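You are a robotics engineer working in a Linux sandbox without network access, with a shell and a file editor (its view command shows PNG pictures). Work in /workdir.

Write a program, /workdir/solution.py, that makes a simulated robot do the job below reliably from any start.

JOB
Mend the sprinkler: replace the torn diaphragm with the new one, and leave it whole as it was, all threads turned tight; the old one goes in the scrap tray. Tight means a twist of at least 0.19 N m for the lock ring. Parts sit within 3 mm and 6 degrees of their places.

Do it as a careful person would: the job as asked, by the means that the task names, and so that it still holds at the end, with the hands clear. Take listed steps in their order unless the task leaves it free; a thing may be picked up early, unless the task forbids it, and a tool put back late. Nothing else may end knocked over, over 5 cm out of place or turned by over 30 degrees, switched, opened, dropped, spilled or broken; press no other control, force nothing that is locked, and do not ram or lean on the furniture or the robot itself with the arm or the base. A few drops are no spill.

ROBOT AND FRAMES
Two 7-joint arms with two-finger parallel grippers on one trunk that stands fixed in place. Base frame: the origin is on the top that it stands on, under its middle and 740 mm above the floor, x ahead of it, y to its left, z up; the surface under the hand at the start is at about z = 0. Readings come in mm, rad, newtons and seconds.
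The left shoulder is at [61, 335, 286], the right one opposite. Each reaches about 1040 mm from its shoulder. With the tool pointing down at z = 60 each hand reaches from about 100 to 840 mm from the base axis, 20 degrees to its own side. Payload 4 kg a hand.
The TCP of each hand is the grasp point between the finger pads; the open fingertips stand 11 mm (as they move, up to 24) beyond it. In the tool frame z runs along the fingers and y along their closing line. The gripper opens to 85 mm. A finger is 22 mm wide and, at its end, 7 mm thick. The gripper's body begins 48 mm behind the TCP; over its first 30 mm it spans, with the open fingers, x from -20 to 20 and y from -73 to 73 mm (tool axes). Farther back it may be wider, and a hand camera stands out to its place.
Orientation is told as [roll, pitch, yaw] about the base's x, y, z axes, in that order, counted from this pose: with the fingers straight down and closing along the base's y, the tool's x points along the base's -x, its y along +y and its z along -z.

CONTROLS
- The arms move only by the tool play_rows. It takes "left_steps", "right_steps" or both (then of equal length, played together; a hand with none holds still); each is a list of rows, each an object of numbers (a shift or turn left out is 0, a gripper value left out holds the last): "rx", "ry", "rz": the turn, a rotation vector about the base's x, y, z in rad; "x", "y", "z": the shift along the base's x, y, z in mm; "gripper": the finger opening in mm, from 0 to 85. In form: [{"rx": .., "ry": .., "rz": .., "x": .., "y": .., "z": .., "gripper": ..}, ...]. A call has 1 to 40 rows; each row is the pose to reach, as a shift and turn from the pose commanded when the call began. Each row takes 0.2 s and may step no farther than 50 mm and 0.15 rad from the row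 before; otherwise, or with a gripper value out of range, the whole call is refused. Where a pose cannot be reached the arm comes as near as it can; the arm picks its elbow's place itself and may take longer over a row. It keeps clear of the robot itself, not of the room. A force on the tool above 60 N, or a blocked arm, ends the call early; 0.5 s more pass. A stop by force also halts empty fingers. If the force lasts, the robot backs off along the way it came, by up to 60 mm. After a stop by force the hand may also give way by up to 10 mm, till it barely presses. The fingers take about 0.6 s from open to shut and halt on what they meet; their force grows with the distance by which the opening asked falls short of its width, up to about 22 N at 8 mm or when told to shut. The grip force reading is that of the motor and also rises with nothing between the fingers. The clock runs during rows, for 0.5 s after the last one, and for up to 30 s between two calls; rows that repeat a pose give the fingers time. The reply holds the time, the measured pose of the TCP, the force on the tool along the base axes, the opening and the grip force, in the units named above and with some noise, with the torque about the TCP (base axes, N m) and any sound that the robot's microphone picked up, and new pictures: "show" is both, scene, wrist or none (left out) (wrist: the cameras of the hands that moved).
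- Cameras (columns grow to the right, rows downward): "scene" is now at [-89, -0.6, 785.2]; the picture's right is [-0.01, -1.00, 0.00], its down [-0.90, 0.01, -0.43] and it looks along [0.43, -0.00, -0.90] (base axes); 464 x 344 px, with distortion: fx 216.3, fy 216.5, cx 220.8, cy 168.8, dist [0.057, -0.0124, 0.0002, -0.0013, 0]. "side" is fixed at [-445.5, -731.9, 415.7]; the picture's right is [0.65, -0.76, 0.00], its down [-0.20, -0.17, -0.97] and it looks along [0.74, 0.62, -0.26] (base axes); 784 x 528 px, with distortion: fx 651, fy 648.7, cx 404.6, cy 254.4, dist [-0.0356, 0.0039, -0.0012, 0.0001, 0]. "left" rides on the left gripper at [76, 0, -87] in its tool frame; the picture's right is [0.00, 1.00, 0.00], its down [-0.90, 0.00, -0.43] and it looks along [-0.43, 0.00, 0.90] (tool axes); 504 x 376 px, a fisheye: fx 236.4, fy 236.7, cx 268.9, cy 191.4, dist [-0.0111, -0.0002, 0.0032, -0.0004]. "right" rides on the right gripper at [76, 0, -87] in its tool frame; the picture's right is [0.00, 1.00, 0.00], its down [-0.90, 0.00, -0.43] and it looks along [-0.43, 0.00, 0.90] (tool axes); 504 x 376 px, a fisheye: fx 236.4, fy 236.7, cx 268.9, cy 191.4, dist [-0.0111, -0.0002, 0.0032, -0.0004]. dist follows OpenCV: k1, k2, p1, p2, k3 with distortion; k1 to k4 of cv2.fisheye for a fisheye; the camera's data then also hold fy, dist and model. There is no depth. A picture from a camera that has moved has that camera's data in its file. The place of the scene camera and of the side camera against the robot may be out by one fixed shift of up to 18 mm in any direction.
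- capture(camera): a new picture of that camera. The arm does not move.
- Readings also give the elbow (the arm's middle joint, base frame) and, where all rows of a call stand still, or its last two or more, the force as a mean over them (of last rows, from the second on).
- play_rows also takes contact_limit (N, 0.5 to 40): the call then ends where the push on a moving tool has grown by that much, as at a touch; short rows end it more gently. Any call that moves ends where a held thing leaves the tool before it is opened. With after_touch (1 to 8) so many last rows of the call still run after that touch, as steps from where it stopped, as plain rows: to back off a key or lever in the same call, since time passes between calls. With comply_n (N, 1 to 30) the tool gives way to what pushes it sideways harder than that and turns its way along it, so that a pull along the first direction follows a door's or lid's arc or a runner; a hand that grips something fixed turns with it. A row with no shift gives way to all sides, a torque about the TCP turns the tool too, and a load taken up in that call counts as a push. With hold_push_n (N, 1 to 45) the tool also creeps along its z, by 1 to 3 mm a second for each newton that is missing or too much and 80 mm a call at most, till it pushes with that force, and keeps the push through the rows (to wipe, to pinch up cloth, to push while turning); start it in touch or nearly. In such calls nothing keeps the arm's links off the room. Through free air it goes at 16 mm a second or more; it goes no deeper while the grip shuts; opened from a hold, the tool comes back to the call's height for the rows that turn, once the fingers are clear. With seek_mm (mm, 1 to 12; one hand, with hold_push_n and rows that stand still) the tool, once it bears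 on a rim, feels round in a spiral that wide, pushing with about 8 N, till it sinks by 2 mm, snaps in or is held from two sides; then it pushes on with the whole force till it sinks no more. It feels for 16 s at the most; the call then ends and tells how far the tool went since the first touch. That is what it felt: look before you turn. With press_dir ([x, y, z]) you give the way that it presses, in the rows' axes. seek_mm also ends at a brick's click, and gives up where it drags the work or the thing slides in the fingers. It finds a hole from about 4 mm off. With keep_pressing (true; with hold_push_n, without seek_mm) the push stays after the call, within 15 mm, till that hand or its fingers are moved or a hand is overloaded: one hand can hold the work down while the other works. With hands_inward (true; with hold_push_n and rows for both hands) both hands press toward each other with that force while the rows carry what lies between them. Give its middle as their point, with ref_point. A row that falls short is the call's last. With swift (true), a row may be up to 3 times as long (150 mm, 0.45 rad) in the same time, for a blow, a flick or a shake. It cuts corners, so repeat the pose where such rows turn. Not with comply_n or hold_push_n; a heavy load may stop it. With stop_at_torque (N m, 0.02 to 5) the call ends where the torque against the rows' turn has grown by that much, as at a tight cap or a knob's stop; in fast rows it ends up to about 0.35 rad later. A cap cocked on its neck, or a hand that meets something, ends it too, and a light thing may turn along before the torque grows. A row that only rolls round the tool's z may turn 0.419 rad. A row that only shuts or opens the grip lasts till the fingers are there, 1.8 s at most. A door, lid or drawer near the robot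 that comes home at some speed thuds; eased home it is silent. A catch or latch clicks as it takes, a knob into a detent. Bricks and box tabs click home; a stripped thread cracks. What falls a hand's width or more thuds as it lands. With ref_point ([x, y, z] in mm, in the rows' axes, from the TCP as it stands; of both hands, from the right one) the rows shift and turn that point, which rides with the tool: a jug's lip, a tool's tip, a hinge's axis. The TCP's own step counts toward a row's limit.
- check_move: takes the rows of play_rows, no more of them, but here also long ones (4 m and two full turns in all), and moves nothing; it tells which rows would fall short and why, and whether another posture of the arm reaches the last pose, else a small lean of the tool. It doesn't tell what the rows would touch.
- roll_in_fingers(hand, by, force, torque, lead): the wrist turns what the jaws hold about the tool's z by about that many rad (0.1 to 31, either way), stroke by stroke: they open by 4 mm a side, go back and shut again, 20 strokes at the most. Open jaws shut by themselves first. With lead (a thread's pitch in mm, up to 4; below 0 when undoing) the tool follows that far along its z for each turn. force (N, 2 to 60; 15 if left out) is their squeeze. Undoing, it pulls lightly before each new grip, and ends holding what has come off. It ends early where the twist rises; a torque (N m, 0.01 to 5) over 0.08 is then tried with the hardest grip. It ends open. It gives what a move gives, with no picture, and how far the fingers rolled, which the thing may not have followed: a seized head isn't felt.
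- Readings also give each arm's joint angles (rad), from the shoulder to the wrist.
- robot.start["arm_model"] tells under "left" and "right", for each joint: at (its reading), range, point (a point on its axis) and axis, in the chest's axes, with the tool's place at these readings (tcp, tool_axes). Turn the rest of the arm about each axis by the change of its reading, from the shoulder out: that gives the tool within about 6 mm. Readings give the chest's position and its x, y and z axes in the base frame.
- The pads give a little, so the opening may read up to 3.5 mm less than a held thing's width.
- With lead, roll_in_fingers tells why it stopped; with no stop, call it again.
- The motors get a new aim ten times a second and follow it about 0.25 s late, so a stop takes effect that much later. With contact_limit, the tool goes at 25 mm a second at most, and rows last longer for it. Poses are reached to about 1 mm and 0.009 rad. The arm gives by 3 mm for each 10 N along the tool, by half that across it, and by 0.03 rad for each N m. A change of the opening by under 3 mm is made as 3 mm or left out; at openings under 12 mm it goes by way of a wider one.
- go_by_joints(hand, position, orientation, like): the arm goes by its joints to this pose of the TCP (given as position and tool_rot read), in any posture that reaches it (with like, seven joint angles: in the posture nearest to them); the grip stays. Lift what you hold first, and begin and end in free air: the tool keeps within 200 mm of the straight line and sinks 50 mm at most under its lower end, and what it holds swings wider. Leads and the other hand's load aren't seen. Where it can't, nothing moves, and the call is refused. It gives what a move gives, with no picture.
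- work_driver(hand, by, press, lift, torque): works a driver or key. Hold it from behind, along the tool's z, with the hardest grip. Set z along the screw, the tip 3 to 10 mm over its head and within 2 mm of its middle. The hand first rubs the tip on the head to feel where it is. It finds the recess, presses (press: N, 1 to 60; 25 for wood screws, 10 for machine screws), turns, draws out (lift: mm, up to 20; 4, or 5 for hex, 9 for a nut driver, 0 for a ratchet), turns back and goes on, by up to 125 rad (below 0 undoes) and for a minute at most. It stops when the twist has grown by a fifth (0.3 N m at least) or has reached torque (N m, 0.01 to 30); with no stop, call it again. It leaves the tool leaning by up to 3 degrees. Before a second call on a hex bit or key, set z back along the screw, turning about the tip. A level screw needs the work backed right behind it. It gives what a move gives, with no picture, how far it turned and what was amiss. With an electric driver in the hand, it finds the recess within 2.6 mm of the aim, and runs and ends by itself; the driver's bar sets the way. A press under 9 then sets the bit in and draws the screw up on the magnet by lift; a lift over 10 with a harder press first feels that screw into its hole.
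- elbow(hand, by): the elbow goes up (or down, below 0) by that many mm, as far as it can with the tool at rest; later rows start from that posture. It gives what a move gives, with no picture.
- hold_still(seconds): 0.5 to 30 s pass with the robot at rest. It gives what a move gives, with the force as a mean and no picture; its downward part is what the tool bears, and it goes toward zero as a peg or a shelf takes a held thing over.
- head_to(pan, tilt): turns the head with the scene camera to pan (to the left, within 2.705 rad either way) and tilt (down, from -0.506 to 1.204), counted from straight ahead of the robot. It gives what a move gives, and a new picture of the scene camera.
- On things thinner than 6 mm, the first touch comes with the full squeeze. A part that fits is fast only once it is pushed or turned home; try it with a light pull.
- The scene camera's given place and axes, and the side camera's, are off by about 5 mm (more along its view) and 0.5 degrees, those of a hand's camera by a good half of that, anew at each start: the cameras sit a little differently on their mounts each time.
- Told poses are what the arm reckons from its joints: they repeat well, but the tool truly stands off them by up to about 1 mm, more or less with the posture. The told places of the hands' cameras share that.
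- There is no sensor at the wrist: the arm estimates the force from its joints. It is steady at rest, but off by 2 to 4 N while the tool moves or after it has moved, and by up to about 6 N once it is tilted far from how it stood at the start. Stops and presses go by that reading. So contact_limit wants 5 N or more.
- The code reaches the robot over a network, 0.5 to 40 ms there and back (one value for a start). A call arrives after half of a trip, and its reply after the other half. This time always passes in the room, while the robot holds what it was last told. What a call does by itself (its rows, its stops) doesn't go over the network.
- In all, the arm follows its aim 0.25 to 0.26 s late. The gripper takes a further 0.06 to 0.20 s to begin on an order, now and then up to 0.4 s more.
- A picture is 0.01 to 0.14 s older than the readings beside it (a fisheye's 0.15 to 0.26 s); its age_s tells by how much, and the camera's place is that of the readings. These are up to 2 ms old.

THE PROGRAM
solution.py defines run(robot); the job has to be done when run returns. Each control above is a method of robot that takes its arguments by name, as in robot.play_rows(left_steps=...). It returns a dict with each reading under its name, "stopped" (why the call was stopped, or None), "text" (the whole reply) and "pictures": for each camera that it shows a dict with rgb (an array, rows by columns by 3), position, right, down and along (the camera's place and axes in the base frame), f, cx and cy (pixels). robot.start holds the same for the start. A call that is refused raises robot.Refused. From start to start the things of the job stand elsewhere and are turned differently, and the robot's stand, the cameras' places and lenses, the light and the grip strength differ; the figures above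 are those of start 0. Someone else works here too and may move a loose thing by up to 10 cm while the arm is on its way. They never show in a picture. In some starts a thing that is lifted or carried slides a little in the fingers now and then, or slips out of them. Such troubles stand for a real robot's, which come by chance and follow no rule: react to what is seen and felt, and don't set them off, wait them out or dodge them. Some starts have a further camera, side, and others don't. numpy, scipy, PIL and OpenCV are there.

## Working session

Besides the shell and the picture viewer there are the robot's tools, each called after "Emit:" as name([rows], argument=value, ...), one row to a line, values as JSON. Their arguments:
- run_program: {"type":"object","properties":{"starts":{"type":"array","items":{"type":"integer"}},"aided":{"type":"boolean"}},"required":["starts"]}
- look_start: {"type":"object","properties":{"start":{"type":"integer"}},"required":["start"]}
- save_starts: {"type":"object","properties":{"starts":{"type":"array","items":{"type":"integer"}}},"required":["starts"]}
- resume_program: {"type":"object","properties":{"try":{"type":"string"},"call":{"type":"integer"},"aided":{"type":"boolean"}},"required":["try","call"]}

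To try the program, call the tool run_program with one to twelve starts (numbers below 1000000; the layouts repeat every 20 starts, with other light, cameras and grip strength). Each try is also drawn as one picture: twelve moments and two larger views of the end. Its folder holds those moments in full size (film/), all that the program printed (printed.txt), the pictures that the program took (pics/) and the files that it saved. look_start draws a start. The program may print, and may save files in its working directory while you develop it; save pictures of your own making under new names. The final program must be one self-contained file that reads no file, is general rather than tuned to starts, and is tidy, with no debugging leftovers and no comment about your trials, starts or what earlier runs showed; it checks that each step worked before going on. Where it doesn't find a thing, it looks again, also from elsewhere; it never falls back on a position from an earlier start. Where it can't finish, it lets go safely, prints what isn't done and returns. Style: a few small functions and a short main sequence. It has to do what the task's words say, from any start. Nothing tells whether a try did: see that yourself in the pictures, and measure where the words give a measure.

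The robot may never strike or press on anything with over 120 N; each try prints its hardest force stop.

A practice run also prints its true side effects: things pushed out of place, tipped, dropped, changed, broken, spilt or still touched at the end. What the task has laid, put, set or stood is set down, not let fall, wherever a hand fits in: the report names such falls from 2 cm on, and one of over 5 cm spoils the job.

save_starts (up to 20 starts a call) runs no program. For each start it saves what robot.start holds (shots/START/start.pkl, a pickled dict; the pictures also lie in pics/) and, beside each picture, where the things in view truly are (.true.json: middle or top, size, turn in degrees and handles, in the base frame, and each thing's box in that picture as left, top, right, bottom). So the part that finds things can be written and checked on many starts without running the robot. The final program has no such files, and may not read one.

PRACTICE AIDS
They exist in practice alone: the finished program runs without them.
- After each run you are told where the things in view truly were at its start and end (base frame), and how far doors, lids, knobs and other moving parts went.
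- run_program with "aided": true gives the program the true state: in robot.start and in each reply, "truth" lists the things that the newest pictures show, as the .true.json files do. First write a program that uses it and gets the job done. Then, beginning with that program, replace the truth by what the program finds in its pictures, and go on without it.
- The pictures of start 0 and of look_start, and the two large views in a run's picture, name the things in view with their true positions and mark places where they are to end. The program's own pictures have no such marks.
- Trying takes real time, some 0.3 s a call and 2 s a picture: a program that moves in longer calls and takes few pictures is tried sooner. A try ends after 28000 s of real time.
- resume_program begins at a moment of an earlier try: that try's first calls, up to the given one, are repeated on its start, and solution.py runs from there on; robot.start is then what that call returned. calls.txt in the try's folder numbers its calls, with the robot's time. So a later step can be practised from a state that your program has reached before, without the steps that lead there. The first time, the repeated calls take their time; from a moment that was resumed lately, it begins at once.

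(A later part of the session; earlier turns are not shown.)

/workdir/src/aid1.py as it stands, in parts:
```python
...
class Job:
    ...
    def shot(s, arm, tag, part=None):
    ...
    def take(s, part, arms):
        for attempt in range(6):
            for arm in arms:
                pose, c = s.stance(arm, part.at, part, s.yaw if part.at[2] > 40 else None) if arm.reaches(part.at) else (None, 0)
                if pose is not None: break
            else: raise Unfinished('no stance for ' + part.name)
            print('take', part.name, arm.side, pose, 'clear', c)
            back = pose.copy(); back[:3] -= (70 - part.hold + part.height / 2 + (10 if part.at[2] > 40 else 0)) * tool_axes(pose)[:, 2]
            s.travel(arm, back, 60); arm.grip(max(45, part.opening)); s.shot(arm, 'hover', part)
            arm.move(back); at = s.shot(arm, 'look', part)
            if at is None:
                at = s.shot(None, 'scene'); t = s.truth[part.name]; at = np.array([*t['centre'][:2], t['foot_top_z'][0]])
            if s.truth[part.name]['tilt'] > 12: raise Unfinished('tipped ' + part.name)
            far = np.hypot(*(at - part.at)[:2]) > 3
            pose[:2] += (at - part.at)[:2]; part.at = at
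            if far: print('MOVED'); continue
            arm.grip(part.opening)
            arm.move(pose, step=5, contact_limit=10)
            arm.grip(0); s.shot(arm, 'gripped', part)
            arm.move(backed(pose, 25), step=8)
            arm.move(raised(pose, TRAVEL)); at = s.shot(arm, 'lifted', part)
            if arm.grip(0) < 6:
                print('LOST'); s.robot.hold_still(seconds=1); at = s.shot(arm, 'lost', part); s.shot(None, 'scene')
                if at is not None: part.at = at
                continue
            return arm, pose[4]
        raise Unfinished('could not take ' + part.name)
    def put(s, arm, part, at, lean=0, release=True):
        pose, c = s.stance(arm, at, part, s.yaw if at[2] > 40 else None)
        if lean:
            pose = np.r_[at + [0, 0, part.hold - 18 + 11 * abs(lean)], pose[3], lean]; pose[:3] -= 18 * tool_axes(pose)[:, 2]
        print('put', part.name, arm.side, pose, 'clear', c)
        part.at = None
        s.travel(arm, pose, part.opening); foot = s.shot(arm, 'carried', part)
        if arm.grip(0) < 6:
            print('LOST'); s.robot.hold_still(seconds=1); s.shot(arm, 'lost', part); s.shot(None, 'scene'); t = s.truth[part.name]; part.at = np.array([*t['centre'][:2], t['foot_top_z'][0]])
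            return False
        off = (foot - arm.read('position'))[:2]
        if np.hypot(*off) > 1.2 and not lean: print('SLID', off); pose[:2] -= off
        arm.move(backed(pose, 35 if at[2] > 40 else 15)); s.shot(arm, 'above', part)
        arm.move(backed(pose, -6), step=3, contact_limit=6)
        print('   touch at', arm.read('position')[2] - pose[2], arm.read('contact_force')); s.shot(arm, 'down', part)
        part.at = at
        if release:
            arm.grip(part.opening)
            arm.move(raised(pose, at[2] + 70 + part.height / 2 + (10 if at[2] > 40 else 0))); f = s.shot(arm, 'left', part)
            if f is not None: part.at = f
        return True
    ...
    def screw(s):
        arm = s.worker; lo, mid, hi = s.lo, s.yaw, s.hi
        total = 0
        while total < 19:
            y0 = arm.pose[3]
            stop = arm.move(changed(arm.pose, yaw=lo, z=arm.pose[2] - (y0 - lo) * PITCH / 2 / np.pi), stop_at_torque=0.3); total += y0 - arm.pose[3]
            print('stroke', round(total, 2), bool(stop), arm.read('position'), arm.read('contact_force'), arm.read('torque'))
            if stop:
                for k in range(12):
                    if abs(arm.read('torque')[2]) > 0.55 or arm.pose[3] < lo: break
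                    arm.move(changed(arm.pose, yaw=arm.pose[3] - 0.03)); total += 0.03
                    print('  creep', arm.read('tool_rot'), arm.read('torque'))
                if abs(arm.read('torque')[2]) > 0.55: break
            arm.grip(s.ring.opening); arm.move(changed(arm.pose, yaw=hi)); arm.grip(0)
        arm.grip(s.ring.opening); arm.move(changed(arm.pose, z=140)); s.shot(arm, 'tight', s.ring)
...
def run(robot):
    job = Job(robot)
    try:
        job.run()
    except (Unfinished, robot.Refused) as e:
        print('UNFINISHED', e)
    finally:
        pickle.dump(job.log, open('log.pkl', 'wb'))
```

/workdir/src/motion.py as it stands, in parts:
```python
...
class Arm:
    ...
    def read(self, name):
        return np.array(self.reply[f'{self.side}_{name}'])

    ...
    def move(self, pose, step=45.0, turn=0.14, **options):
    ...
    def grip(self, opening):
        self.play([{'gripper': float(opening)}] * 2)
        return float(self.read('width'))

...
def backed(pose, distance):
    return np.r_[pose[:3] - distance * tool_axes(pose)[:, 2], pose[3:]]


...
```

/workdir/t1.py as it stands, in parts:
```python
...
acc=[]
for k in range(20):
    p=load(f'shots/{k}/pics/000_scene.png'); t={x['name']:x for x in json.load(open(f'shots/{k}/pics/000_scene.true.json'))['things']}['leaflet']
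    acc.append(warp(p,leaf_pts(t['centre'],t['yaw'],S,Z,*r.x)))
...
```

```bash
cd /workdir && grep -v "creep" runs/017_start5/printed.txt | cut -c1-150 | grep -v "hover\|NOTE play.*contact\|^  *[0-9]* above" | sed -n '3,200p' | head -110; grep -n "MOVED\|LOST\|SLID\|NOTE\|travel" runs/017_start12/printed.txt | cut -c1-220
```

```text
  2 cal      lock ring      foot [310.  70.  50.] rel [  0.    0.1 -90.3] tilt 0 yaw -90.0 w 85.1 t 30.5
  3 cal      lock ring      foot [310.  70.  50.] rel [  0.2  -0.1 -90. ] tilt 0 yaw -90.0 w 85.1 t 33.6
  4 cal      lock ring      foot [310.  70.  50.] rel [ -0.2  -0.2 -90.2] tilt 0 yaw -90.0 w 85.1 t 35.5
stroke 2.85 60.0 [ 0.9 -0.3  0.6] [ 0.3 -0.8  0. ] [ 0.13  0.01 -0.03]
stroke 5.7 59.5 [-0.3  0.6  0.8] [-0.8 -0.4 -0.7] [ 0.12 -0.1   0.01]
stroke 8.55 58.9 [ 1.4 -0.1  0.6] [-1.4  1.1  0.9] [ 0.2  -0.14 -0.01]
stroke 11.4 59.5 [1.3 0.2 0.3] [1.4 1.3 0.5] [-0.11  0.08 -0.03]
stroke 14.25 60.0 [0.9 1.2 1. ] [-0.9  1.4 -1. ] [-0.05 -0.15 -0.07]
stroke 16.4 59.5 [ 0.5 -0.2  0.8] [ 0.3  1.2 -0.4] [-0.18  0.03 -0.06]
  5 free     lock ring      foot [310.  70.  58.] rel [  0.4   0.  -82.4] tilt 0 yaw 130.0 w 76.5 t 110.0
take lock ring left [310.    70.    80.     2.04   0.  ] clear 114.75612910091493
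  7 look     lock ring      foot [310.  70.  58.] rel [  0.2   0.6 -89.9] tilt 0 yaw 130.0 w 76.5 t 113.8
  8 gripped  lock ring      foot [310.  70.  58.] rel [  0.1  -0.1 -22.2] tilt 1 yaw 129.0 w 59.2 t 119.8
  9 lifted   lock ring      foot [310.  70. 143.] rel [ -0.1   0.  -22.5] tilt 1 yaw 129.0 w 59.2 t 122.0
put lock ring left [425.6   68.29  22.     3.12   0.  ] clear 28.300802019682457
 10 carried  lock ring      foot [426.  68. 142.] rel [ -0.1  -0.5 -23.2] tilt 1 yaw -168.0 w 59.2 t 126.7
   touch at 0.5 [-0.1 -1.1  2.6]
 12 down     lock ring      foot [426.  69.   0.] rel [  0.4   0.3 -22.5] tilt 1 yaw -168.0 w 59.2 t 131.0
 13 left     lock ring      foot [426.  69.   0.] rel [  0.5   1.  -80.4] tilt 0 yaw -169.0 w 76.0 t 133.4
take valve bonnet left [310.    70.    96.     2.04   0.  ] clear 70.76812104077409
 15 look     valve bonnet   foot [310.  70.  61.] rel [  0.8  -0.6 -98.1] tilt 0 yaw -90.0 w 56.0 t 139.7
 16 gripped  valve bonnet   foot [310.  70.  61.] rel [  0.   -0.3 -34.9] tilt 0 yaw -90.0 w 36.0 t 145.0
 17 lifted   valve bonnet   foot [310.  70. 130.] rel [  0.6  -0.1 -35.5] tilt 0 yaw -90.0 w 36.0 t 147.1
put valve bonnet left [195.2   48.78  35.     0.67   0.  ] clear 31.917754946911387
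 18 carried  valve bonnet   foot [195.  48. 131.] rel [ -0.3  -0.5 -34.5] tilt 0 yaw -168.0 w 36.0 t 152.2
   touch at 0.0 [-0.9 -0.3  1. ]
 20 down     valve bonnet   foot [195.  49.   0.] rel [  0.2  -0.3 -35. ] tilt 0 yaw -168.0 w 36.0 t 156.4
 21 left     valve bonnet   foot [195.  49.   0.] rel [  0.1   0.1 -89.4] tilt 0 yaw -168.0 w 56.8 t 158.8
take valve spring left [310.    70.   100.     2.04   0.  ] clear 77.96524169915881
 23 look     valve spring   foot [310.  70.  73.] rel [ -0.3   0.3 -88. ] tilt 0 yaw -90.0 w 44.8 t 165.7
 24 gripped  valve spring   foot [310.  70.  73.] rel [  0.4   0.1 -27. ] tilt 0 yaw -90.0 w 14.1 t 171.0
 25 lifted   valve spring   foot [310.  70. 138.] rel [  0.    0.3 -27.4] tilt 0 yaw -90.0 w 14.1 t 173.0
put valve spring left [406.4  185.37  27.     3.2    0.  ] clear 34.16414230188033
 26 carried  valve spring   foot [406. 185. 138.] rel [ -0.7  -0.2 -27. ] tilt 0 yaw -23.0 w 14.1 t 177.8
   touch at 0.0 [ 0.3 -1.5 -1.2]
 28 down     valve spring   foot [406. 185.   0.] rel [ -0.1  -0.6 -27. ] tilt 0 yaw -23.0 w 14.1 t 182.0
 29 left     valve spring   foot [406. 185.   0.] rel [ -0.3  -0.4 -78.7] tilt 0 yaw -23.0 w 27.5 t 184.0
take torn diaphragm left [310.    70.    87.5    2.04   0.  ] clear 74.19092242752617
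 31 look     torn diaphragm foot [310.  70.  58.] rel [  0.6   0.2 -91.3] tilt 0 yaw -90.0 w 44.8 t 190.8
 32 gripped  torn diaphragm foot [310.  70.  58.] rel [ -0.1   0.  -29. ] tilt 0 yaw -90.0 w 12.5 t 196.6
 33 lifted   torn diaphragm foot [310.  70. 136.] rel [  0.1   0.1 -29.1] tilt 0 yaw -90.0 w 12.5 t 198.8
put torn diaphragm left [ 435.   -130.     33.5     2.25    0.  ] clear 68.4278795180586
 34 carried  torn diaphragm foot [ 435. -130.  136.] rel [  0.   -0.2 -29. ] tilt 0 yaw -78.0 w 12.5 t 202.4
   touch at -0.3999999999999986 [0.4 1.6 0.5]
 36 down     torn diaphragm foot [ 435. -131.    4.] rel [ -0.1  -0.5 -29.1] tilt 0 yaw -78.0 w 12.5 t 206.7
 37 left     torn diaphragm foot [ 435. -130.    4.] rel [  0.3  -0.2 -80.5] tilt 0 yaw -78.0 w 23.7 t 208.8
take diaphragm left [200.   -81.    29.5    2.65   0.  ] clear 39.35079170554654
 39 look     diaphragm      foot [200. -81.   0.] rel [  0.2   0.2 -80.4] tilt 0 yaw -101.0 w 44.8 t 214.5
 40 gripped  diaphragm      foot [200. -82.   0.] rel [  0.3  -0.6 -29.4] tilt 0 yaw -101.0 w 12.5 t 219.8
 41 lifted   diaphragm      foot [200. -81. 136.] rel [ -0.1   0.  -29.4] tilt 0 yaw -102.0 w 12.5 t 222.4
put diaphragm left [310.    70.    87.5    2.04   0.  ] clear 74.19092242752617
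 42 carried  diaphragm      foot [310.  70. 135.] rel [  0.5   0.  -29.8] tilt 0 yaw -137.0 w 12.5 t 226.4
   touch at 0.0 [0.4 0.9 1.2]
 44 down     diaphragm      foot [310.  69.  58.] rel [  0.1  -0.8 -29.5] tilt 0 yaw -137.0 w 12.5 t 231.4
 45 left     diaphragm      foot [310.  69.  58.] rel [  0.5  -0.6 -91.3] tilt 0 yaw -138.0 w 24.0 t 233.5
take valve spring left [406.   185.    27.     3.19   0.  ] clear 33.793469924187576
 47 look     valve spring   foot [406. 185.   0.] rel [ -0.1   0.2 -77.9] tilt 0 yaw -23.0 w 45.1 t 240.2
 48 gripped  valve spring   foot [406. 185.   0.] rel [  0.4  -0.1 -27.3] tilt 0 yaw -23.0 w 14.1 t 245.3
 49 lifted   valve spring   foot [406. 185. 138.] rel [  0.1   0.  -27.3] tilt 0 yaw -23.0 w 14.1 t 247.9
put valve spring left [310.    70.   100.     2.04   0.  ] clear 77.96524169915881
 50 carried  valve spring   foot [310.  70. 138.] rel [  0.2   0.  -27.1] tilt 0 yaw -89.0 w 14.1 t 252.7
   touch at -2.799999999999997 [0.1 0.3 4.9]
 52 down     valve spring   foot [311.  69.  72.] rel [  0.3  -0.3 -25.2] tilt 0 yaw -89.0 w 14.1 t 258.1
 53 left     valve spring   foot [310.  69.  73.] rel [  0.1  -1.1 -88.4] tilt 0 yaw -89.0 w 27.5 t 260.7
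take valve bonnet left [195.    49.    35.     0.67   0.  ] clear 31.705445428401063
 55 look     valve bonnet   foot [195.  49.   0.] rel [ -0.5  -0.4 -88.3] tilt 0 yaw -168.0 w 55.7 t 267.7
 56 gripped  valve bonnet   foot [195.  49.   0.] rel [  0.   -0.2 -34.8] tilt 0 yaw -168.0 w 36.0 t 273.1
 57 lifted   valve bonnet   foot [195.  49. 130.] rel [  0.4  -0.4 -35.2] tilt 0 yaw -168.0 w 36.0 t 275.7
put valve bonnet left [310.    70.    96.     2.04   0.  ] clear 65.19313974453922
 58 carried  valve bonnet   foot [310.  70. 130.] rel [  0.1  -0.3 -34.8] tilt 0 yaw -90.0 w 36.0 t 280.7
   touch at -0.5 [0.4 0.3 2.1]
 60 down     valve bonnet   foot [310.  70.  61.] rel [  0.2   0.1 -34.5] tilt 0 yaw -90.0 w 36.0 t 285.8
 61 left     valve bonnet   foot [310.  70.  61.] rel [  0.   -0.4 -98.8] tilt 0 yaw -90.0 w 56.8 t 288.1
take lock ring left [426.    69.    22.     3.12   0.  ] clear 28.730001461546887
 63 look     lock ring      foot [426.  69.   0.] rel [  0.5   0.4 -79.8] tilt 0 yaw -169.0 w 76.8 t 294.4
 64 gripped  lock ring      foot [426.  69.   0.] rel [ -0.2   0.2 -21.9] tilt 0 yaw -169.0 w 59.2 t 300.0
 65 lifted   lock ring      foot [425.  68. 144.] rel [ -1.   -0.4 -21.5] tilt 0 yaw -169.0 w 59.2 t 302.6
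put lock ring left [310.    70.    80.     2.04   0.  ] clear 53.12442283000071
 66 carried  lock ring      foot [310.  70. 143.] rel [  0.1   0.2 -22.3] tilt 0 yaw 130.0 w 59.2 t 307.1
   touch at -0.5 [-0.2  1.1  0.7]
 68 down     lock ring      foot [310.  70.  58.] rel [ -0.2   0.5 -21.5] tilt 0 yaw 130.0 w 59.2 t 312.4
stroke 1.65 False [309.2  69.6  78.7] [-0.9  0.3  1.2] [0.15 0.32 0.09]
stroke 4.5 False [309.7  70.1  77.6] [-0.7  0.8 -0.6] [ 0.08 -0.24 -0.06]
stroke 7.35 False [309.5  69.9  76.3] [-3.   0.5  0. ] [-0.06 -0.11  0.05]
stroke 10.2 False [310.   70.2  74.8] [ 0.3  0.8 -0.4] [-0.07  0.13 -0.08]
   NOTE play 364.2 [309.8  69.7  74.4] ['stopped in row 13 (left hand): the torque grew by the amount asked; the commanded pose is now the measured on
stroke 11.78 True [309.8  69.7  74.4] [1.1 1.1 0.2] [-0.1   0.22 -0.02]
   NOTE play 379.8 [310.2  70.   74.7] ['stopped in row 3 (left hand): the torque grew by the amount asked; the commanded pose is now the measured one
stroke 12.35 True [310.2  70.   74.7] [-0.7 -0.1  0.3] [ 0.26 -0.16 -0.14]
   NOTE play 397.6 [310.   70.3  73.6] ['stopped in row 21 (left hand): the torque grew by the amount asked; the commanded pose is now the measured on
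stroke 15.54 True [310.   70.3  73.6] [-0.8 -0.1  0.1] [-0.01 -0.27 -0.24]
   NOTE play 406.7 [310.   70.2  73.3] ['stopped in row 2 (left hand): the torque grew by the amount asked; the commanded pose is now the measured one
stroke 15.6 True [310.   70.2  73.3] [-0.4  0.7  1.8] [-0.06 -0.18 -0.14]
 69 tight    lock ring      foot [310.  70.  50.] rel [  0.4  -0.3 -90.9] tilt 0 yaw -51.0 w 76.0 t 412.9
74:travel at 230
76:SLID [-0.1  1.2]
119:   NOTE play 433.3 [209.9  19.7  73. ] ['stopped in row 3 (left hand): the torque grew by the amount asked; the commanded pose is now the measured one']
```

```bash
cd /workdir && python3 - <<'E'
a=open('src/aid1.py').read()
a=a.replace("stop_at_torque=0.3)","stop_at_torque=0.42)").replace("yaw=arm.pose[3] - 0.03)); total += 0.03","yaw=arm.pose[3] - 0.02)); total += 0.02")
a=a.replace("print('  creep', arm.read('tool_rot'), arm.read('torque'))","print('  creep', arm.read('tool_rot')[2], arm.read('torque')[2], end='')")
a=a.replace("for k in range(12):\n                    if abs(arm.read('torque')[2])","for k in range(20):\n                    if abs(arm.read('torque')[2])")
a=a.replace("15))); s.shot(arm, 'above', part)","15)))")
a=a.replace("arm.move(backed(pose, 35 if at[2] > 40 else 15)); s.shot(arm, 'above', part)","arm.move(backed(pose, 35 if at[2] > 40 else 15))")
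a=a.replace("arm.grip(max(45, part.opening)); s.shot(arm, 'hover', part)","arm.grip(max(45, part.opening))\n            if part.at[2] < 40: s.shot(arm, 'hover', part)")
a=a.replace("""        pickle.dump(job.log, open('log.pkl', 'wb'))""","""        pickle.dump(job.log, open('log.pkl', 'wb'))
        print('\\n' * 2500)""").replace("print('\\n' * 2500)","print('.\\n' * 900)")
open('src/aid1.py','w').write(a)
E
sed -i "s/print('.\\\\n' \* 900)/print('_' * 1500)/" src/aid1.py; tail -4 src/aid1.py; cat src/motion.py src/aid1.py > solution.py; du -sh runs/017_start5; df -h /workdir | tail -1
```

```text
        print('UNFINISHED', e)
    finally:
        pickle.dump(job.log, open('log.pkl', 'wb'))
        print('_' * 1500)
60M	runs/017_start5
/dev/vda        252G  1.7G   80G   3% /
```

Emit:
run_program(starts=[0,2,3,6,11,13,16,17,18,8], aided=true)

```text
start 0: the program crashed; ended at 21 s after 8 calls; force stops 0; side effects: none; picture: runs/018_start0/film.png
truly, at the start (base frame, mm): diaphragm middle [126.0, -205.0, 11.0], turned 53.0 degrees; valve bonnet middle [160.0, 20.0, 80.0], turned -90.0 degrees; lock ring middle [160.0, 20.0, 60.0], turned -90.0 degrees; valve scrap top [285.0, -180.0, 4.0], turned -90.0 degrees; leaflet middle [399.0, 142.0, 133.0], turned -101.0 degrees
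truly, at the end (base frame, mm): diaphragm middle [126.0, -205.0, 11.0], turned 53.0 degrees; valve bonnet middle [160.0, 20.0, 80.0], turned -90.0 degrees; lock ring middle [160.0, 20.0, 60.0], turned -90.0 degrees; valve scrap top [285.0, -180.0, 4.0], turned -90.0 degrees
____________________________________________________________________________________________________________________________________________________________________________________________________________________________________________________________________________________________________________________________________________________________________________________________________________________________________________________________________________________________________________________________________________________________________________________________________________________________________________________________________________________________________________________________________________________________________________________________________________________________________________________________________________________________________________________________________________________________________________________________________________________________________________________________________________________________________________________________________________________________________________________________________________________________________________________________________________________________________________________________________________________________________________________________________________________________________________________________________________________________________________________________________________________________
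Traceback (most recent call last):
  File "solution.py", line 370, in run
    job.run()
    ~~~~~~~^^
  File "solution.py", line 353, in run
    s.valve, s.tray, s.leaflet = g('lock ring'), g('scrap tray'), g('leaflet')
                                                 ~^^^^^^^^^^^^^^
  File "solution.py", line 352, in <lambda>
    g = lambda n: np.array([*s.truth[n]['centre'][:2], np.radians(s.truth[n]['yaw'])])
                             ~~~~~~~^^^
KeyError: 'scrap tray'

start 2: the program ran to its end; ended at 443 s after 288 calls; force stops 0; side effects: none; picture: runs/018_start2/film.png
truly, at the start (base frame, mm): diaphragm middle [45.0, -194.0, 11.0], turned -76.0 degrees; valve bonnet middle [160.0, 20.0, 80.0], turned -90.0 degrees; lock ring middle [160.0, 20.0, 60.0], turned -90.0 degrees; valve scrap top [285.0, -180.0, 4.0], turned -90.0 degrees; leaflet middle [453.0, 60.0, 133.0], turned -90.0 degrees; scrap tray middle [285.0, -180.0, 11.0], turned -90.0 degrees
truly, at the end (base frame, mm): diaphragm middle [160.0, 21.0, 69.0], turned 29.0 degrees; valve bonnet middle [160.0, 20.0, 80.0], turned -110.0 degrees; lock ring middle [160.0, 20.0, 60.0], turned -51.0 degrees; torn diaphragm middle [285.0, -180.0, 15.0], turned -30.0 degrees; valve scrap top [285.0, -180.0, 4.0], turned -90.0 degrees
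ot [159.  20. 143.] rel [ -0.5  -0.2 -21.6] tilt 0 yaw 130.0 w 59.8 t 356.3
   touch at -0.20000000000000284 [-1.2  0.2  0.6]
 62 down     lock ring      foot [160.  20.  58.] rel [ -0.4  -0.3 -21.8] tilt 0 yaw 130.0 w 59.0 t 361.7
stroke 1.65 False [160.4  19.8  79.4] [-2.3 -0.3 -0.6] [-0.05 -0.31  0.06]
stroke 4.5 False [160.1  19.8  77.7] [-1.8 -1.3 -0.3] [ 0.18 -0.46 -0.07]
stroke 7.35 False [160.1  20.2  76.7] [-1.9 -0.1 -0.2] [-0.14 -0.31 -0.11]
stroke 10.2 False [160.1  20.2  74.6] [-0.7  0.7  0.3] [-0.11 -0.24 -0.12]
stroke 13.05 False [160.   20.1  73.8] [ 0.1  0.2 -0.4] [-0.06 -0.11 -0.07]
   NOTE play 428.2 [159.6  20.4  72.5] ['stopped in row 21 (left hand): the torque grew by the amount asked; the commanded pose is now the measured one']
stroke 15.76 True [159.6  20.4  72.5] [-1.6  1.7  0.2] [-0.16 -0.36 -0.33]
  creep -0.682 0.15  creep -0.698 0.27  creep -0.701 0.77 63 tight    lock ring      foot [160.  20.  50.] rel [ -0.3   0.3 -90.7] tilt 0 yaw -51.0 w 76.3 t 433.0
_________________________________________________________________________________________________________________________________________________________________________________________________________________________________________________________________________________________________________________________________________________________________________________________________________________________________________________________________________________________________________________________________________________________________________________________________________________________________________________________________________________________________________________________________________________________________________________________________________________________________________________________________________________________________________________________________________________________________________________________________________________________________________________________________________________________________________________________________________________________________________________________________________________________________________________________________________________________________________________________________________________________________________________________________________________________________________________________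___________________________________________________________________________________________________

start 3: the program ran to its end; ended at 383 s after 274 calls; force stops 0; side effects: none; picture: runs/018_start3/film.png
truly, at the start (base frame, mm): diaphragm middle [230.0, 127.0, 11.0], turned 146.0 degrees; valve bonnet middle [420.0, 40.0, 80.0], turned 180.0 degrees; lock ring middle [420.0, 40.0, 60.0], turned 180.0 degrees; valve scrap top [220.0, -85.0, 4.0], turned 180.0 degrees; leaflet middle [538.0, -237.0, 133.0], turned 172.0 degrees; scrap tray middle [220.0, -85.0, 11.0], turned 180.0 degrees
truly, at the end (base frame, mm): diaphragm middle [420.0, 40.0, 69.0], turned 97.0 degrees; valve bonnet middle [420.0, 40.0, 80.0], turned 180.0 degrees; lock ring middle [420.0, 40.0, 60.0], turned -132.0 degrees; torn diaphragm middle [220.0, -85.0, 15.0], turned 174.0 degrees; valve scrap top [220.0, -85.0, 4.0], turned -180.0 degrees
9.0 w 59.3 t 297.1
   touch at -0.09999999999999432 [-1.4  0.   2.3]
 56 down     lock ring      foot [420.  40.  58.] rel [ -0.2   0.1 -21.9] tilt 0 yaw 49.0 w 59.3 t 302.4
stroke 2.25 False [420.1  40.3  78.7] [0.  0.3 0.6] [-0.07  0.05  0.17]
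stroke 5.1 False [419.9  40.6  77.3] [-1.   3.9  1.2] [-0.34 -0.27  0.16]
stroke 7.95 False [420.3  39.8  76.3] [1.2 0.2 3.3] [-0.12 -0.01  0.1 ]
stroke 10.8 False [420.   40.4  74.5] [-1.9  0.6  0.5] [ 0.   -0.33  0.04]
stroke 13.65 False [420.2  40.4  73.1] [0.3 0.7 0.6] [-0.06  0.2   0.06]
   NOTE play 368.4 [419.7  40.1  73. ] ['stopped in row 17 (right hand): the torque grew by the amount asked; the commanded pose is now the measured one']
stroke 15.75 True [419.7  40.1  73. ] [-3.9  0.1  1.5] [-0.07 -0.45 -0.18]
  creep 2.733 0.35  creep 2.721 0.52  creep 2.7 0.5  creep 2.683 0.53  creep 2.661 0.54  creep 2.641 0.47  creep 2.63 0.74 57 tight    lock ring      foot [420.  40.  50.] rel [ -0.4  -0.1 -89.8] tilt 0 yaw -132.0 w 76.4 t 375.6
____________________________________________________________________________________________________________________________________________________________________________________________________________________________________________________________________________________________________________________________________________________________________________________________________________________________________________________________________________________________________________________________________________________________________________________________________________________________________________________________________________________________________________________________________________________________________________________________________________________________________________________________________________________________________________________________________________________________________________________________________________________________________________________________________________________________________________________________________________________________________________________________________________________________________________________________________________________________________________________________________________________________________________________________________________________________________________________________________________________________________________________________________________________________

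start 6: the program ran to its end; ended at 489 s after 334 calls; force stops 0; side effects: none; picture: runs/018_start6/film.png
truly, at the start (base frame, mm): diaphragm middle [155.0, -85.0, 11.0], turned -78.0 degrees; valve bonnet middle [160.0, 120.0, 80.0], turned -90.0 degrees; lock ring middle [160.0, 120.0, 60.0], turned -90.0 degrees; valve scrap top [285.0, -80.0, 4.0], turned -90.0 degrees; leaflet middle [445.0, 257.0, 133.0], turned -94.0 degrees; scrap tray middle [285.0, -80.0, 11.0], turned -90.0 degrees
truly, at the end (base frame, mm): diaphragm middle [160.0, 120.0, 69.0], turned 52.0 degrees; valve bonnet middle [160.0, 120.0, 80.0], turned -90.0 degrees; lock ring middle [160.0, 120.0, 60.0], turned -51.0 degrees; torn diaphragm middle [284.0, -80.0, 15.0], turned -140.0 degrees; valve scrap top [285.0, -80.0, 4.0], turned -90.0 degrees; long divider middle [231.0, -810.0, 24.0], turned -90.0 degrees; glazed lid middle [370.0, -810.0, 14.0], turned -90.0 degrees
    0.3 -21.6] tilt 0 yaw 130.0 w 58.9 t 399.2
stroke 1.95 False [160.2 119.6  78.9] [ 1.1  0.9 -1.2] [-0.34  0.04  0.09]
stroke 4.8 False [159.7 120.1  78.3] [-0.1  2.7  0.8] [-0.57  0.1   0.01]
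stroke 7.65 False [159.8 120.   76.3] [-0.5  1.   0.2] [-0.01 -0.04 -0.13]
stroke 10.5 False [160.  119.9  75.1] [-0.1  0.5  0. ] [-0.08 -0.09 -0.18]
stroke 13.35 False [159.9 119.7  73.6] [-0.8 -0.3  0.6] [ 0.1  -0.15 -0.02]
   NOTE play 467.9 [160.1 120.   72.7] ['stopped in row 18 (right hand): the torque grew by the amount asked; the commanded pose is now the measured one']
stroke 15.57 True [160.1 120.   72.7] [-0.3  0.5 -0.6] [ 0.08 -0.06 -0.39]
  creep -2.81 0.07  creep -2.826 0.2  creep -2.847 0.2  creep -2.868 0.24  creep -2.885 0.29  creep -2.908 0.25  creep -2.925 0.18  creep -2.946 0.14  creep -2.965 0.29  creep -2.984 0.31  creep -3.007 0.3  creep -3.017 0.4  creep -3.025 0.8 70 tight    lock ring      foot [160. 120.  50.] rel [ -0.4   0.3 -90.5] tilt 0 yaw -51.0 w 75.9 t 479.5
____________________________________________________________________________________________________________________________________________________________________________________________________________________________________________________________________________________________________________________________________________________________________________________________________________________________________________________________________________________________________________________________________________________________________________________________________________________________________________________________________________________________________________________________________________________________________________________________________________________________________________________________________________________________________________________________________________________________________________________________________________________________________________________________________________________________________________________________________________________________________________________________________________________________________________________________________________________________________________________________________________________________________________________________________________________________________________________________________________________________________________________________________________________________

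start 11: the program ran to its end; ended at 460 s after 303 calls; force stops 0; side effects: none; picture: runs/018_start11/film.png
truly, at the start (base frame, mm): diaphragm middle [94.0, -198.0, 11.0], turned 63.0 degrees; valve bonnet middle [160.0, 120.0, 80.0], turned -90.0 degrees; lock ring middle [160.0, 120.0, 60.0], turned -90.0 degrees; valve scrap top [251.0, -104.0, 4.0], turned 81.0 degrees; leaflet middle [481.0, 172.0, 133.0], turned -81.0 degrees; scrap tray middle [251.0, -104.0, 11.0], turned 81.0 degrees
truly, at the end (base frame, mm): diaphragm middle [160.0, 121.0, 69.0], turned 48.0 degrees; valve spring middle [160.0, 121.0, 81.0], turned -91.0 degrees; valve bonnet middle [160.0, 120.0, 80.0], turned -90.0 degrees; lock ring middle [160.0, 120.0, 60.0], turned -59.0 degrees; torn diaphragm middle [251.0, -103.0, 15.0], turned -169.0 degrees; valve scrap top [251.0, -104.0, 4.0], turned 81.0 degrees; long divider middle [231.0, -810.0, 24.0], turned -90.0 degrees
121. 143.] rel [  0.2   1.2 -22.2] tilt 0 yaw 122.0 w 59.6 t 367.4
SLID [0.1 1.2]
   touch at -0.29999999999999716 [ 1.5 -1.2 -0.2]
 63 down     lock ring      foot [160. 120.  58.] rel [ -0.3   0.7 -21.7] tilt 0 yaw 122.0 w 59.6 t 372.5
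stroke 1.95 False [159.8 119.6  78.6] [-0.9  1.8 -0.3] [ 0.   -0.15  0.23]
stroke 4.8 False [159.7 119.6  78.4] [-0.2  1.3  3.4] [-0.07 -0.09  0.02]
stroke 7.65 False [160.  119.9  76.4] [0.2 0.1 0.1] [ 0.39 -0.1  -0.13]
stroke 10.5 False [160.6 119.2  74.6] [ 0.9  4.4 -0.6] [-0.19 -0.09 -0.14]
stroke 13.35 False [159.7 119.6  73.3] [1.9 2.  1.8] [-0.05  0.08  0.13]
   NOTE play 446.1 [158.7 119.3  72.5] ['stopped in row 18 (right hand): the torque grew by the amount asked; the commanded pose is now the measured one']
stroke 15.73 True [158.7 119.3  72.5] [-1.7  0.2  1.2] [ 0.05 -0.02 -0.36]
  creep -2.97 0.08  creep -2.985 0.29  creep -3.004 0.61 64 tight    lock ring      foot [160. 120.  50.] rel [  0.1   0.9 -89.7] tilt 0 yaw -59.0 w 76.0 t 450.3
____________________________________________________________________________________________________________________________________________________________________________________________________________________________________________________________________________________________________________________________________________________________________________________________________________________________________________________________________________________________________________________________________________________________________________________________________________________________________________________________________________________________________________________________________________________________________________________________________________________________________________________________________________________________________________________________________________________________________________________________________________________________________________________________________________________________________________________________________________________________________________________________________________________________________________________________________________________________________________________________________________________________________________________________________________________________________________________________________________________________________________________________________________________________

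start 13: the program ran to its end; ended at 414 s after 287 calls; force stops 0; side effects: none; picture: runs/018_start13/film.png
truly, at the start (base frame, mm): diaphragm middle [305.0, 40.0, 11.0], turned -101.0 degrees; valve bonnet middle [210.0, 70.0, 80.0], turned -90.0 degrees; lock ring middle [210.0, 70.0, 60.0], turned -90.0 degrees; valve scrap top [285.0, -196.0, 4.0], turned 86.0 degrees; leaflet middle [534.0, 85.0, 133.0], turned -86.0 degrees; scrap tray middle [285.0, -196.0, 11.0], turned 86.0 degrees
truly, at the end (base frame, mm): valve bonnet middle [210.0, 69.0, 80.0], turned -98.0 degrees; lock ring middle [210.0, 70.0, 60.0], turned -51.0 degrees; torn diaphragm middle [285.0, -197.0, 15.0], turned -80.0 degrees; valve scrap top [285.0, -196.0, 4.0], turned 86.0 degrees
w 129.0 w 60.1 t 323.2
   touch at -0.20000000000000284 [-1.5 -0.2  2.2]
 60 down     lock ring      foot [210.  70.  58.] rel [ -0.1   0.  -21.8] tilt 0 yaw 129.0 w 60.1 t 328.4
stroke 0.45 False [210.1  70.   79.6] [-2.6  0.7  2.1] [-0.17 -0.34  0.01]
stroke 3.3 False [210.1  70.   78.9] [-0.4  1.5 -0.5] [-0.18 -0.14  0.02]
stroke 6.15 False [210.2  70.   77.2] [ 0.5 -1.7  0. ] [ 0.33  0.17 -0.07]
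stroke 9.0 False [210.3  70.2  75.7] [-0.3 -1.   0.8] [ 0.09  0.09 -0.11]
stroke 11.85 False [210.3  70.1  73.9] [-0.2  0.6  1.3] [-0.05 -0.12 -0.06]
stroke 14.7 False [210.2  70.5  73.1] [-1.3 -0.9  0.4] [ 0.09 -0.27  0.05]
   NOTE play 401.7 [210.7  70.   72.4] ['stopped in row 8 (left hand): the torque grew by the amount asked; the commanded pose is now the measured one']
stroke 15.71 True [210.7  70.   72.4] [-1.1 -2.  -0.6] [ 0.37 -0.44 -0.24]
  creep -3.101 0.2  creep -3.103 0.73 61 tight    lock ring      foot [210.  70.  50.] rel [  0.2  -0.7 -90.2] tilt 0 yaw -51.0 w 76.3 t 405.2
____________________________________________________________________________________________________________________________________________________________________________________________________________________________________________________________________________________________________________________________________________________________________________________________________________________________________________________________________________________________________________________________________________________________________________________________________________________________________________________________________________________________________________________________________________________________________________________________________________________________________________________________________________________________________________________________________________________________________________________________________________________________________________________________________________________________________________________________________________________________________________________________________________________________________________________________________________________________________________________________________________________________________________________________________________________________________________________________________________________________________________________________________________________________

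start 16: the program ran to its end; ended at 227 s after 153 calls; force stops 0; side effects: valve bonnet is still touched; picture: runs/018_start16/film.png
truly, at the start (base frame, mm): diaphragm middle [39.0, -170.0, 11.0], turned -80.0 degrees; valve bonnet middle [110.0, 20.0, 80.0], turned -90.0 degrees; lock ring middle [110.0, 20.0, 60.0], turned -90.0 degrees; valve scrap top [235.0, -180.0, 4.0], turned -90.0 degrees; leaflet middle [429.0, -19.0, 133.0], turned -86.0 degrees; scrap tray middle [235.0, -180.0, 11.0], turned -90.0 degrees
truly, at the end (base frame, mm): diaphragm middle [39.0, -170.0, 11.0], turned -80.0 degrees; valve spring middle [110.0, 18.0, 81.0], turned -90.0 degrees; valve bonnet middle [215.0, -302.0, 303.0], turned -150.0 degrees; lock ring middle [234.0, 29.0, 10.0], turned 100.0 degrees; torn diaphragm middle [110.0, 19.0, 69.0], turned -90.0 degrees; valve scrap top [235.0, -180.0, 4.0], turned -90.0 degrees; scrap tray middle [235.0, -180.0, 11.0], turned -90.0 degrees; leaflet middle [429.0, -19.0, 133.0], turned -86.0 degrees
w 59.2 t 195.0
put lock ring left [233.6   29.27  22.     2.69   0.  ] clear 34.47994074808557
  9 carried  lock ring      foot [234.  29. 142.] rel [  0.5  -0.5 -22.5] tilt 0 yaw 100.0 w 59.2 t 198.7
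   touch at 0.0 [-0.9 -0.1 -0.8]
 10 down     lock ring      foot [234.  29.   0.] rel [  0.8  -0.3 -22. ] tilt 0 yaw 100.0 w 59.2 t 202.8
 11 left     lock ring      foot [234.  29.   0.] rel [  0.4  -0.4 -80.6] tilt 0 yaw 100.0 w 76.4 t 205.1
take valve bonnet left [110.    20.    96.     3.23   0.  ] clear 20.063492390121425
 12 look     valve bonnet   foot [110.  20.  61.] rel [ -0.3   0.1 -98.5] tilt 0 yaw -90.0 w 56.4 t 211.2
 13 gripped  valve bonnet   foot [110.  20.  61.] rel [ -0.4   0.  -34.9] tilt 0 yaw -90.0 w 35.6 t 216.6
 14 lifted   valve bonnet   foot [109.  20. 130.] rel [ -1.   -0.6 -35.6] tilt 0 yaw -90.0 w 35.6 t 218.9
put valve bonnet left [ 214.4  -302.44   35.      2.26    0.  ] clear 25.35124508654596
travel at 320
UNFINISHED it found no way there; nothing moved
____________________________________________________________________________________________________________________________________________________________________________________________________________________________________________________________________________________________________________________________________________________________________________________________________________________________________________________________________________________________________________________________________________________________________________________________________________________________________________________________________________________________________________________________________________________________________________________________________________________________________________________________________________________________________________________________________________________________________________________________________________________________________________________________________________________________________________________________________________________________________________________________________________________________________________________________________________________________________________________________________________________________________________________________________________________________________________________________________________________________________________________________________________________________

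start 17: the program ran to its end; ended at 410 s after 273 calls; force stops 0; side effects: none; picture: runs/018_start17/film.png
truly, at the start (base frame, mm): diaphragm middle [311.0, 225.0, 11.0], turned 47.0 degrees; valve bonnet middle [210.0, 170.0, 80.0], turned -90.0 degrees; lock ring middle [210.0, 170.0, 60.0], turned -90.0 degrees; valve scrap top [335.0, -30.0, 4.0], turned -90.0 degrees; scrap tray middle [335.0, -30.0, 11.0], turned -90.0 degrees; leaflet middle [528.0, 252.0, 133.0], turned -96.0 degrees
truly, at the end (base frame, mm): diaphragm middle [210.0, 170.0, 69.0], turned 73.0 degrees; valve bonnet middle [210.0, 170.0, 80.0], turned -84.0 degrees; lock ring middle [210.0, 170.0, 60.0], turned -51.0 degrees; torn diaphragm middle [336.0, -30.0, 15.0], turned -133.0 degrees; valve scrap top [335.0, -30.0, 4.0], turned -90.0 degrees; long divider middle [281.0, -760.0, 24.0], turned -90.0 degrees; long divider middle [248.0, -760.0, 24.0], turned -90.0 degrees; short divider middle [215.0, -760.0, 24.0], turned -90.0 degrees; short divider middle [182.0, -760.0, 24.0], turned -90.0 degrees; glazed lid middle [420.0, -760.0, 14.0], turned -90.0 degrees; slotted block middle [215.0, -760.0, 9.0], turned -90.0 degrees; name plate middle [149.0, -760.0, 25.0], turned -90.0 degrees
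at 320
 55 carried  lock ring      foot [211. 169. 143.] rel [  0.5  -0.9 -22.4] tilt 0 yaw 130.0 w 59.6 t 326.5
   touch at -0.09999999999999432 [3.4 0.8 1.4]
 56 down     lock ring      foot [210. 170.  58.] rel [  0.1  -0.1 -21.9] tilt 0 yaw 129.0 w 59.6 t 331.6
stroke 2.4 False [210.  169.9  78.8] [ 1.8 -0.5  2. ] [0.1  0.17 0.15]
stroke 5.25 False [209.5 170.   77.9] [ 2.3 -1.   0.6] [0.23 0.23 0.08]
stroke 8.1 False [209.8 170.   76.6] [1.6 0.6 2.4] [-0.09  0.16  0.06]
stroke 10.95 False [210.1 169.7  75.3] [ 2.9 -1.6  0.6] [0.21 0.33 0.19]
stroke 13.8 False [210.1 169.8  74.1] [ 2.  -1.2  4.2] [ 0.06  0.3  -0.01]
   NOTE play 397.6 [209.5 169.8  72.9] ['stopped in row 15 (right hand): the torque grew by the amount asked; the commanded pose is now the measured one']
stroke 15.72 True [209.5 169.8  72.9] [2.5 2.  1.3] [-0.19  0.39 -0.07]
  creep -3.035 0.33  creep -3.037 0.85 57 tight    lock ring      foot [210. 170.  50.] rel [ -0.1   0.2 -90.8] tilt 0 yaw -51.0 w 75.9 t 401.2
_________________________________________________________________________________________________________________________________________________________________________________________________________________________________________________________________________________________________________________________________________________________________________________________________________________________________________________________________________________________________________________________________________________________________________________________________________________________________________________________________________________________________________________________________________________________________________________________________________________________________________________________________________________________________________________________________________________________________________________________________________________________________________________________________________________________________________________________________________________________________________________________________________________________________________________________________________________________________________________________________________________________________________________________________________________________________________________________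___________________________________________________________________________________________________

start 18: the program ran to its end; ended at 597 s after 421 calls; force stops 1, the hardest at 60 N; side effects: none; picture: runs/018_start18/film.png
truly, at the start (base frame, mm): diaphragm middle [-5.0, -208.0, 11.0], turned -109.0 degrees; valve bonnet middle [110.0, -30.0, 80.0], turned -90.0 degrees; lock ring middle [110.0, -30.0, 60.0], turned -90.0 degrees; valve scrap top [235.0, -230.0, 4.0], turned -90.0 degrees; leaflet middle [320.0, 86.0, 133.0], turned -94.0 degrees; scrap tray middle [235.0, -230.0, 11.0], turned -90.0 degrees
truly, at the end (base frame, mm): diaphragm middle [110.0, -29.0, 69.0], turned -81.0 degrees; valve spring middle [110.0, -29.0, 81.0], turned -74.0 degrees; valve bonnet middle [247.0, -122.0, 19.0], turned 149.0 degrees; lock ring middle [363.0, 6.0, 29.0], turned 126.0 degrees; torn diaphragm middle [236.0, -232.0, 15.0], turned -149.0 degrees; valve scrap top [236.0, -234.0, 4.0], turned -90.0 degrees
est at 60 N']
   NOTE play 577.4 [109.1 -29.6  92.7] ['stops so far: 1, the hardest at 60 N']
   NOTE play 578.9 [108.9 -29.7  92.8] ['stops so far: 1, the hardest at 60 N']
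   NOTE play 580.8 [109.  -29.4  92.8] ['stops so far: 1, the hardest at 60 N']
stroke 19.53 False [109.  -29.4  92.8] [ 1.1 -0.8  3.1] [0.13 0.27 0.03]
   NOTE play 582.3 [109.1 -30.3  92.4] ['stops so far: 1, the hardest at 60 N']
   NOTE play 584.2 [108.3 -29.6  91.8] ['stops so far: 1, the hardest at 60 N']
   NOTE play 585.7 [109.2 -29.9  92. ] ['stops so far: 1, the hardest at 60 N']
   NOTE play 587.2 [109.2 -29.8  91.9] ['stops so far: 1, the hardest at 60 N']
   NOTE play 588.1 [109.  -29.4 140.2] ['stops so far: 1, the hardest at 60 N']
 61 tight    lock ring      foot [363.   6.  -6.] rel [ 254.    35.4 -146.2] tilt 90 yaw 126.0 w 76.4 t 588.1
   NOTE play 589.9 [108.4 -29.4 400.5] ['stops so far: 1, the hardest at 60 N']
   NOTE settle 596.6 [329.4 600.5 400. ] ['stops so far: 1, the hardest at 60 N']
____________________________________________________________________________________________________________________________________________________________________________________________________________________________________________________________________________________________________________________________________________________________________________________________________________________________________________________________________________________________________________________________________________________________________________________________________________________________________________________________________________________________________________________________________________________________________________________________________________________________________________________________________________________________________________________________________________________________________________________________________________________________________________________________________________________________________________________________________________________________________________________________________________________________________________________________________________________________________________________________________________________________________________________________________________________________________________________________________________________________________________________________________________________________

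start 8: the program ran to its end; ended at 398 s after 274 calls; force stops 0; side effects: none; picture: runs/018_start8/film.png
truly, at the start (base frame, mm): diaphragm middle [375.0, -18.0, 11.0], turned 102.0 degrees; valve bonnet middle [260.0, 70.0, 80.0], turned -90.0 degrees; lock ring middle [260.0, 70.0, 60.0], turned -90.0 degrees; valve scrap top [385.0, -130.0, 4.0], turned -90.0 degrees; leaflet middle [594.0, 126.0, 133.0], turned -95.0 degrees; scrap tray middle [385.0, -130.0, 11.0], turned -90.0 degrees
truly, at the end (base frame, mm): diaphragm middle [261.0, 70.0, 69.0], turned 123.0 degrees; valve bonnet middle [261.0, 70.0, 80.0], turned -90.0 degrees; lock ring middle [260.0, 70.0, 60.0], turned -52.0 degrees; torn diaphragm middle [386.0, -130.0, 15.0], turned -70.0 degrees; valve scrap top [385.0, -130.0, 4.0], turned -90.0 degrees
 304.1
   touch at -0.29999999999999716 [-1.  -0.3  1.3]
 56 down     lock ring      foot [260.  70.  58.] rel [  0.4   0.5 -21.7] tilt 0 yaw 129.0 w 59.5 t 309.2
stroke 0.6 False [259.4  69.5  79.4] [-2.9 -0.1  0. ] [-0.03 -0.12  0.2 ]
stroke 3.45 False [259.5  69.2  77.7] [-2.  -3.3  2.5] [ 0.12 -0.04  0.09]
stroke 6.3 False [259.5  69.4  77. ] [-2.4 -2.4  3.8] [0.21 0.08 0.02]
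stroke 9.15 False [259.3  69.8  75.4] [-3.9  0.5  0.5] [ 0.   -0.07  0.08]
stroke 12.0 False [259.4  69.4  73.9] [-6.1 -2.2  0.1] [ 0.01 -0.58 -0.01]
stroke 14.85 False [259.7  70.1  72.4] [-4.2  0.4  1.4] [ 0.05 -0.1   0.15]
   NOTE play 385.8 [260.2  69.9  72.2] ['stopped in row 7 (left hand): the torque grew by the amount asked; the commanded pose is now the measured one']
stroke 15.7 True [260.2  69.9  72.2] [-2.   2.1  1. ] [-0.2  -0.47 -0.07]
  creep -2.956 0.35  creep -2.972 0.42  creep -2.995 0.59 57 tight    lock ring      foot [260.  70.  50.] rel [  0.3   0.  -90.9] tilt 0 yaw -52.0 w 76.8 t 389.9
____________________________________________________________________________________________________________________________________________________________________________________________________________________________________________________________________________________________________________________________________________________________________________________________________________________________________________________________________________________________________________________________________________________________________________________________________________________________________________________________________________________________________________________________________________________________________________________________________________________________________________________________________________________________________________________________________________________________________________________________________________________________________________________________________________________________________________________________________________________________________________________________________________________________________________________________________________________________________________________________________________________________________________________________________________________________________________________________________________________________________________________________________________________________
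```

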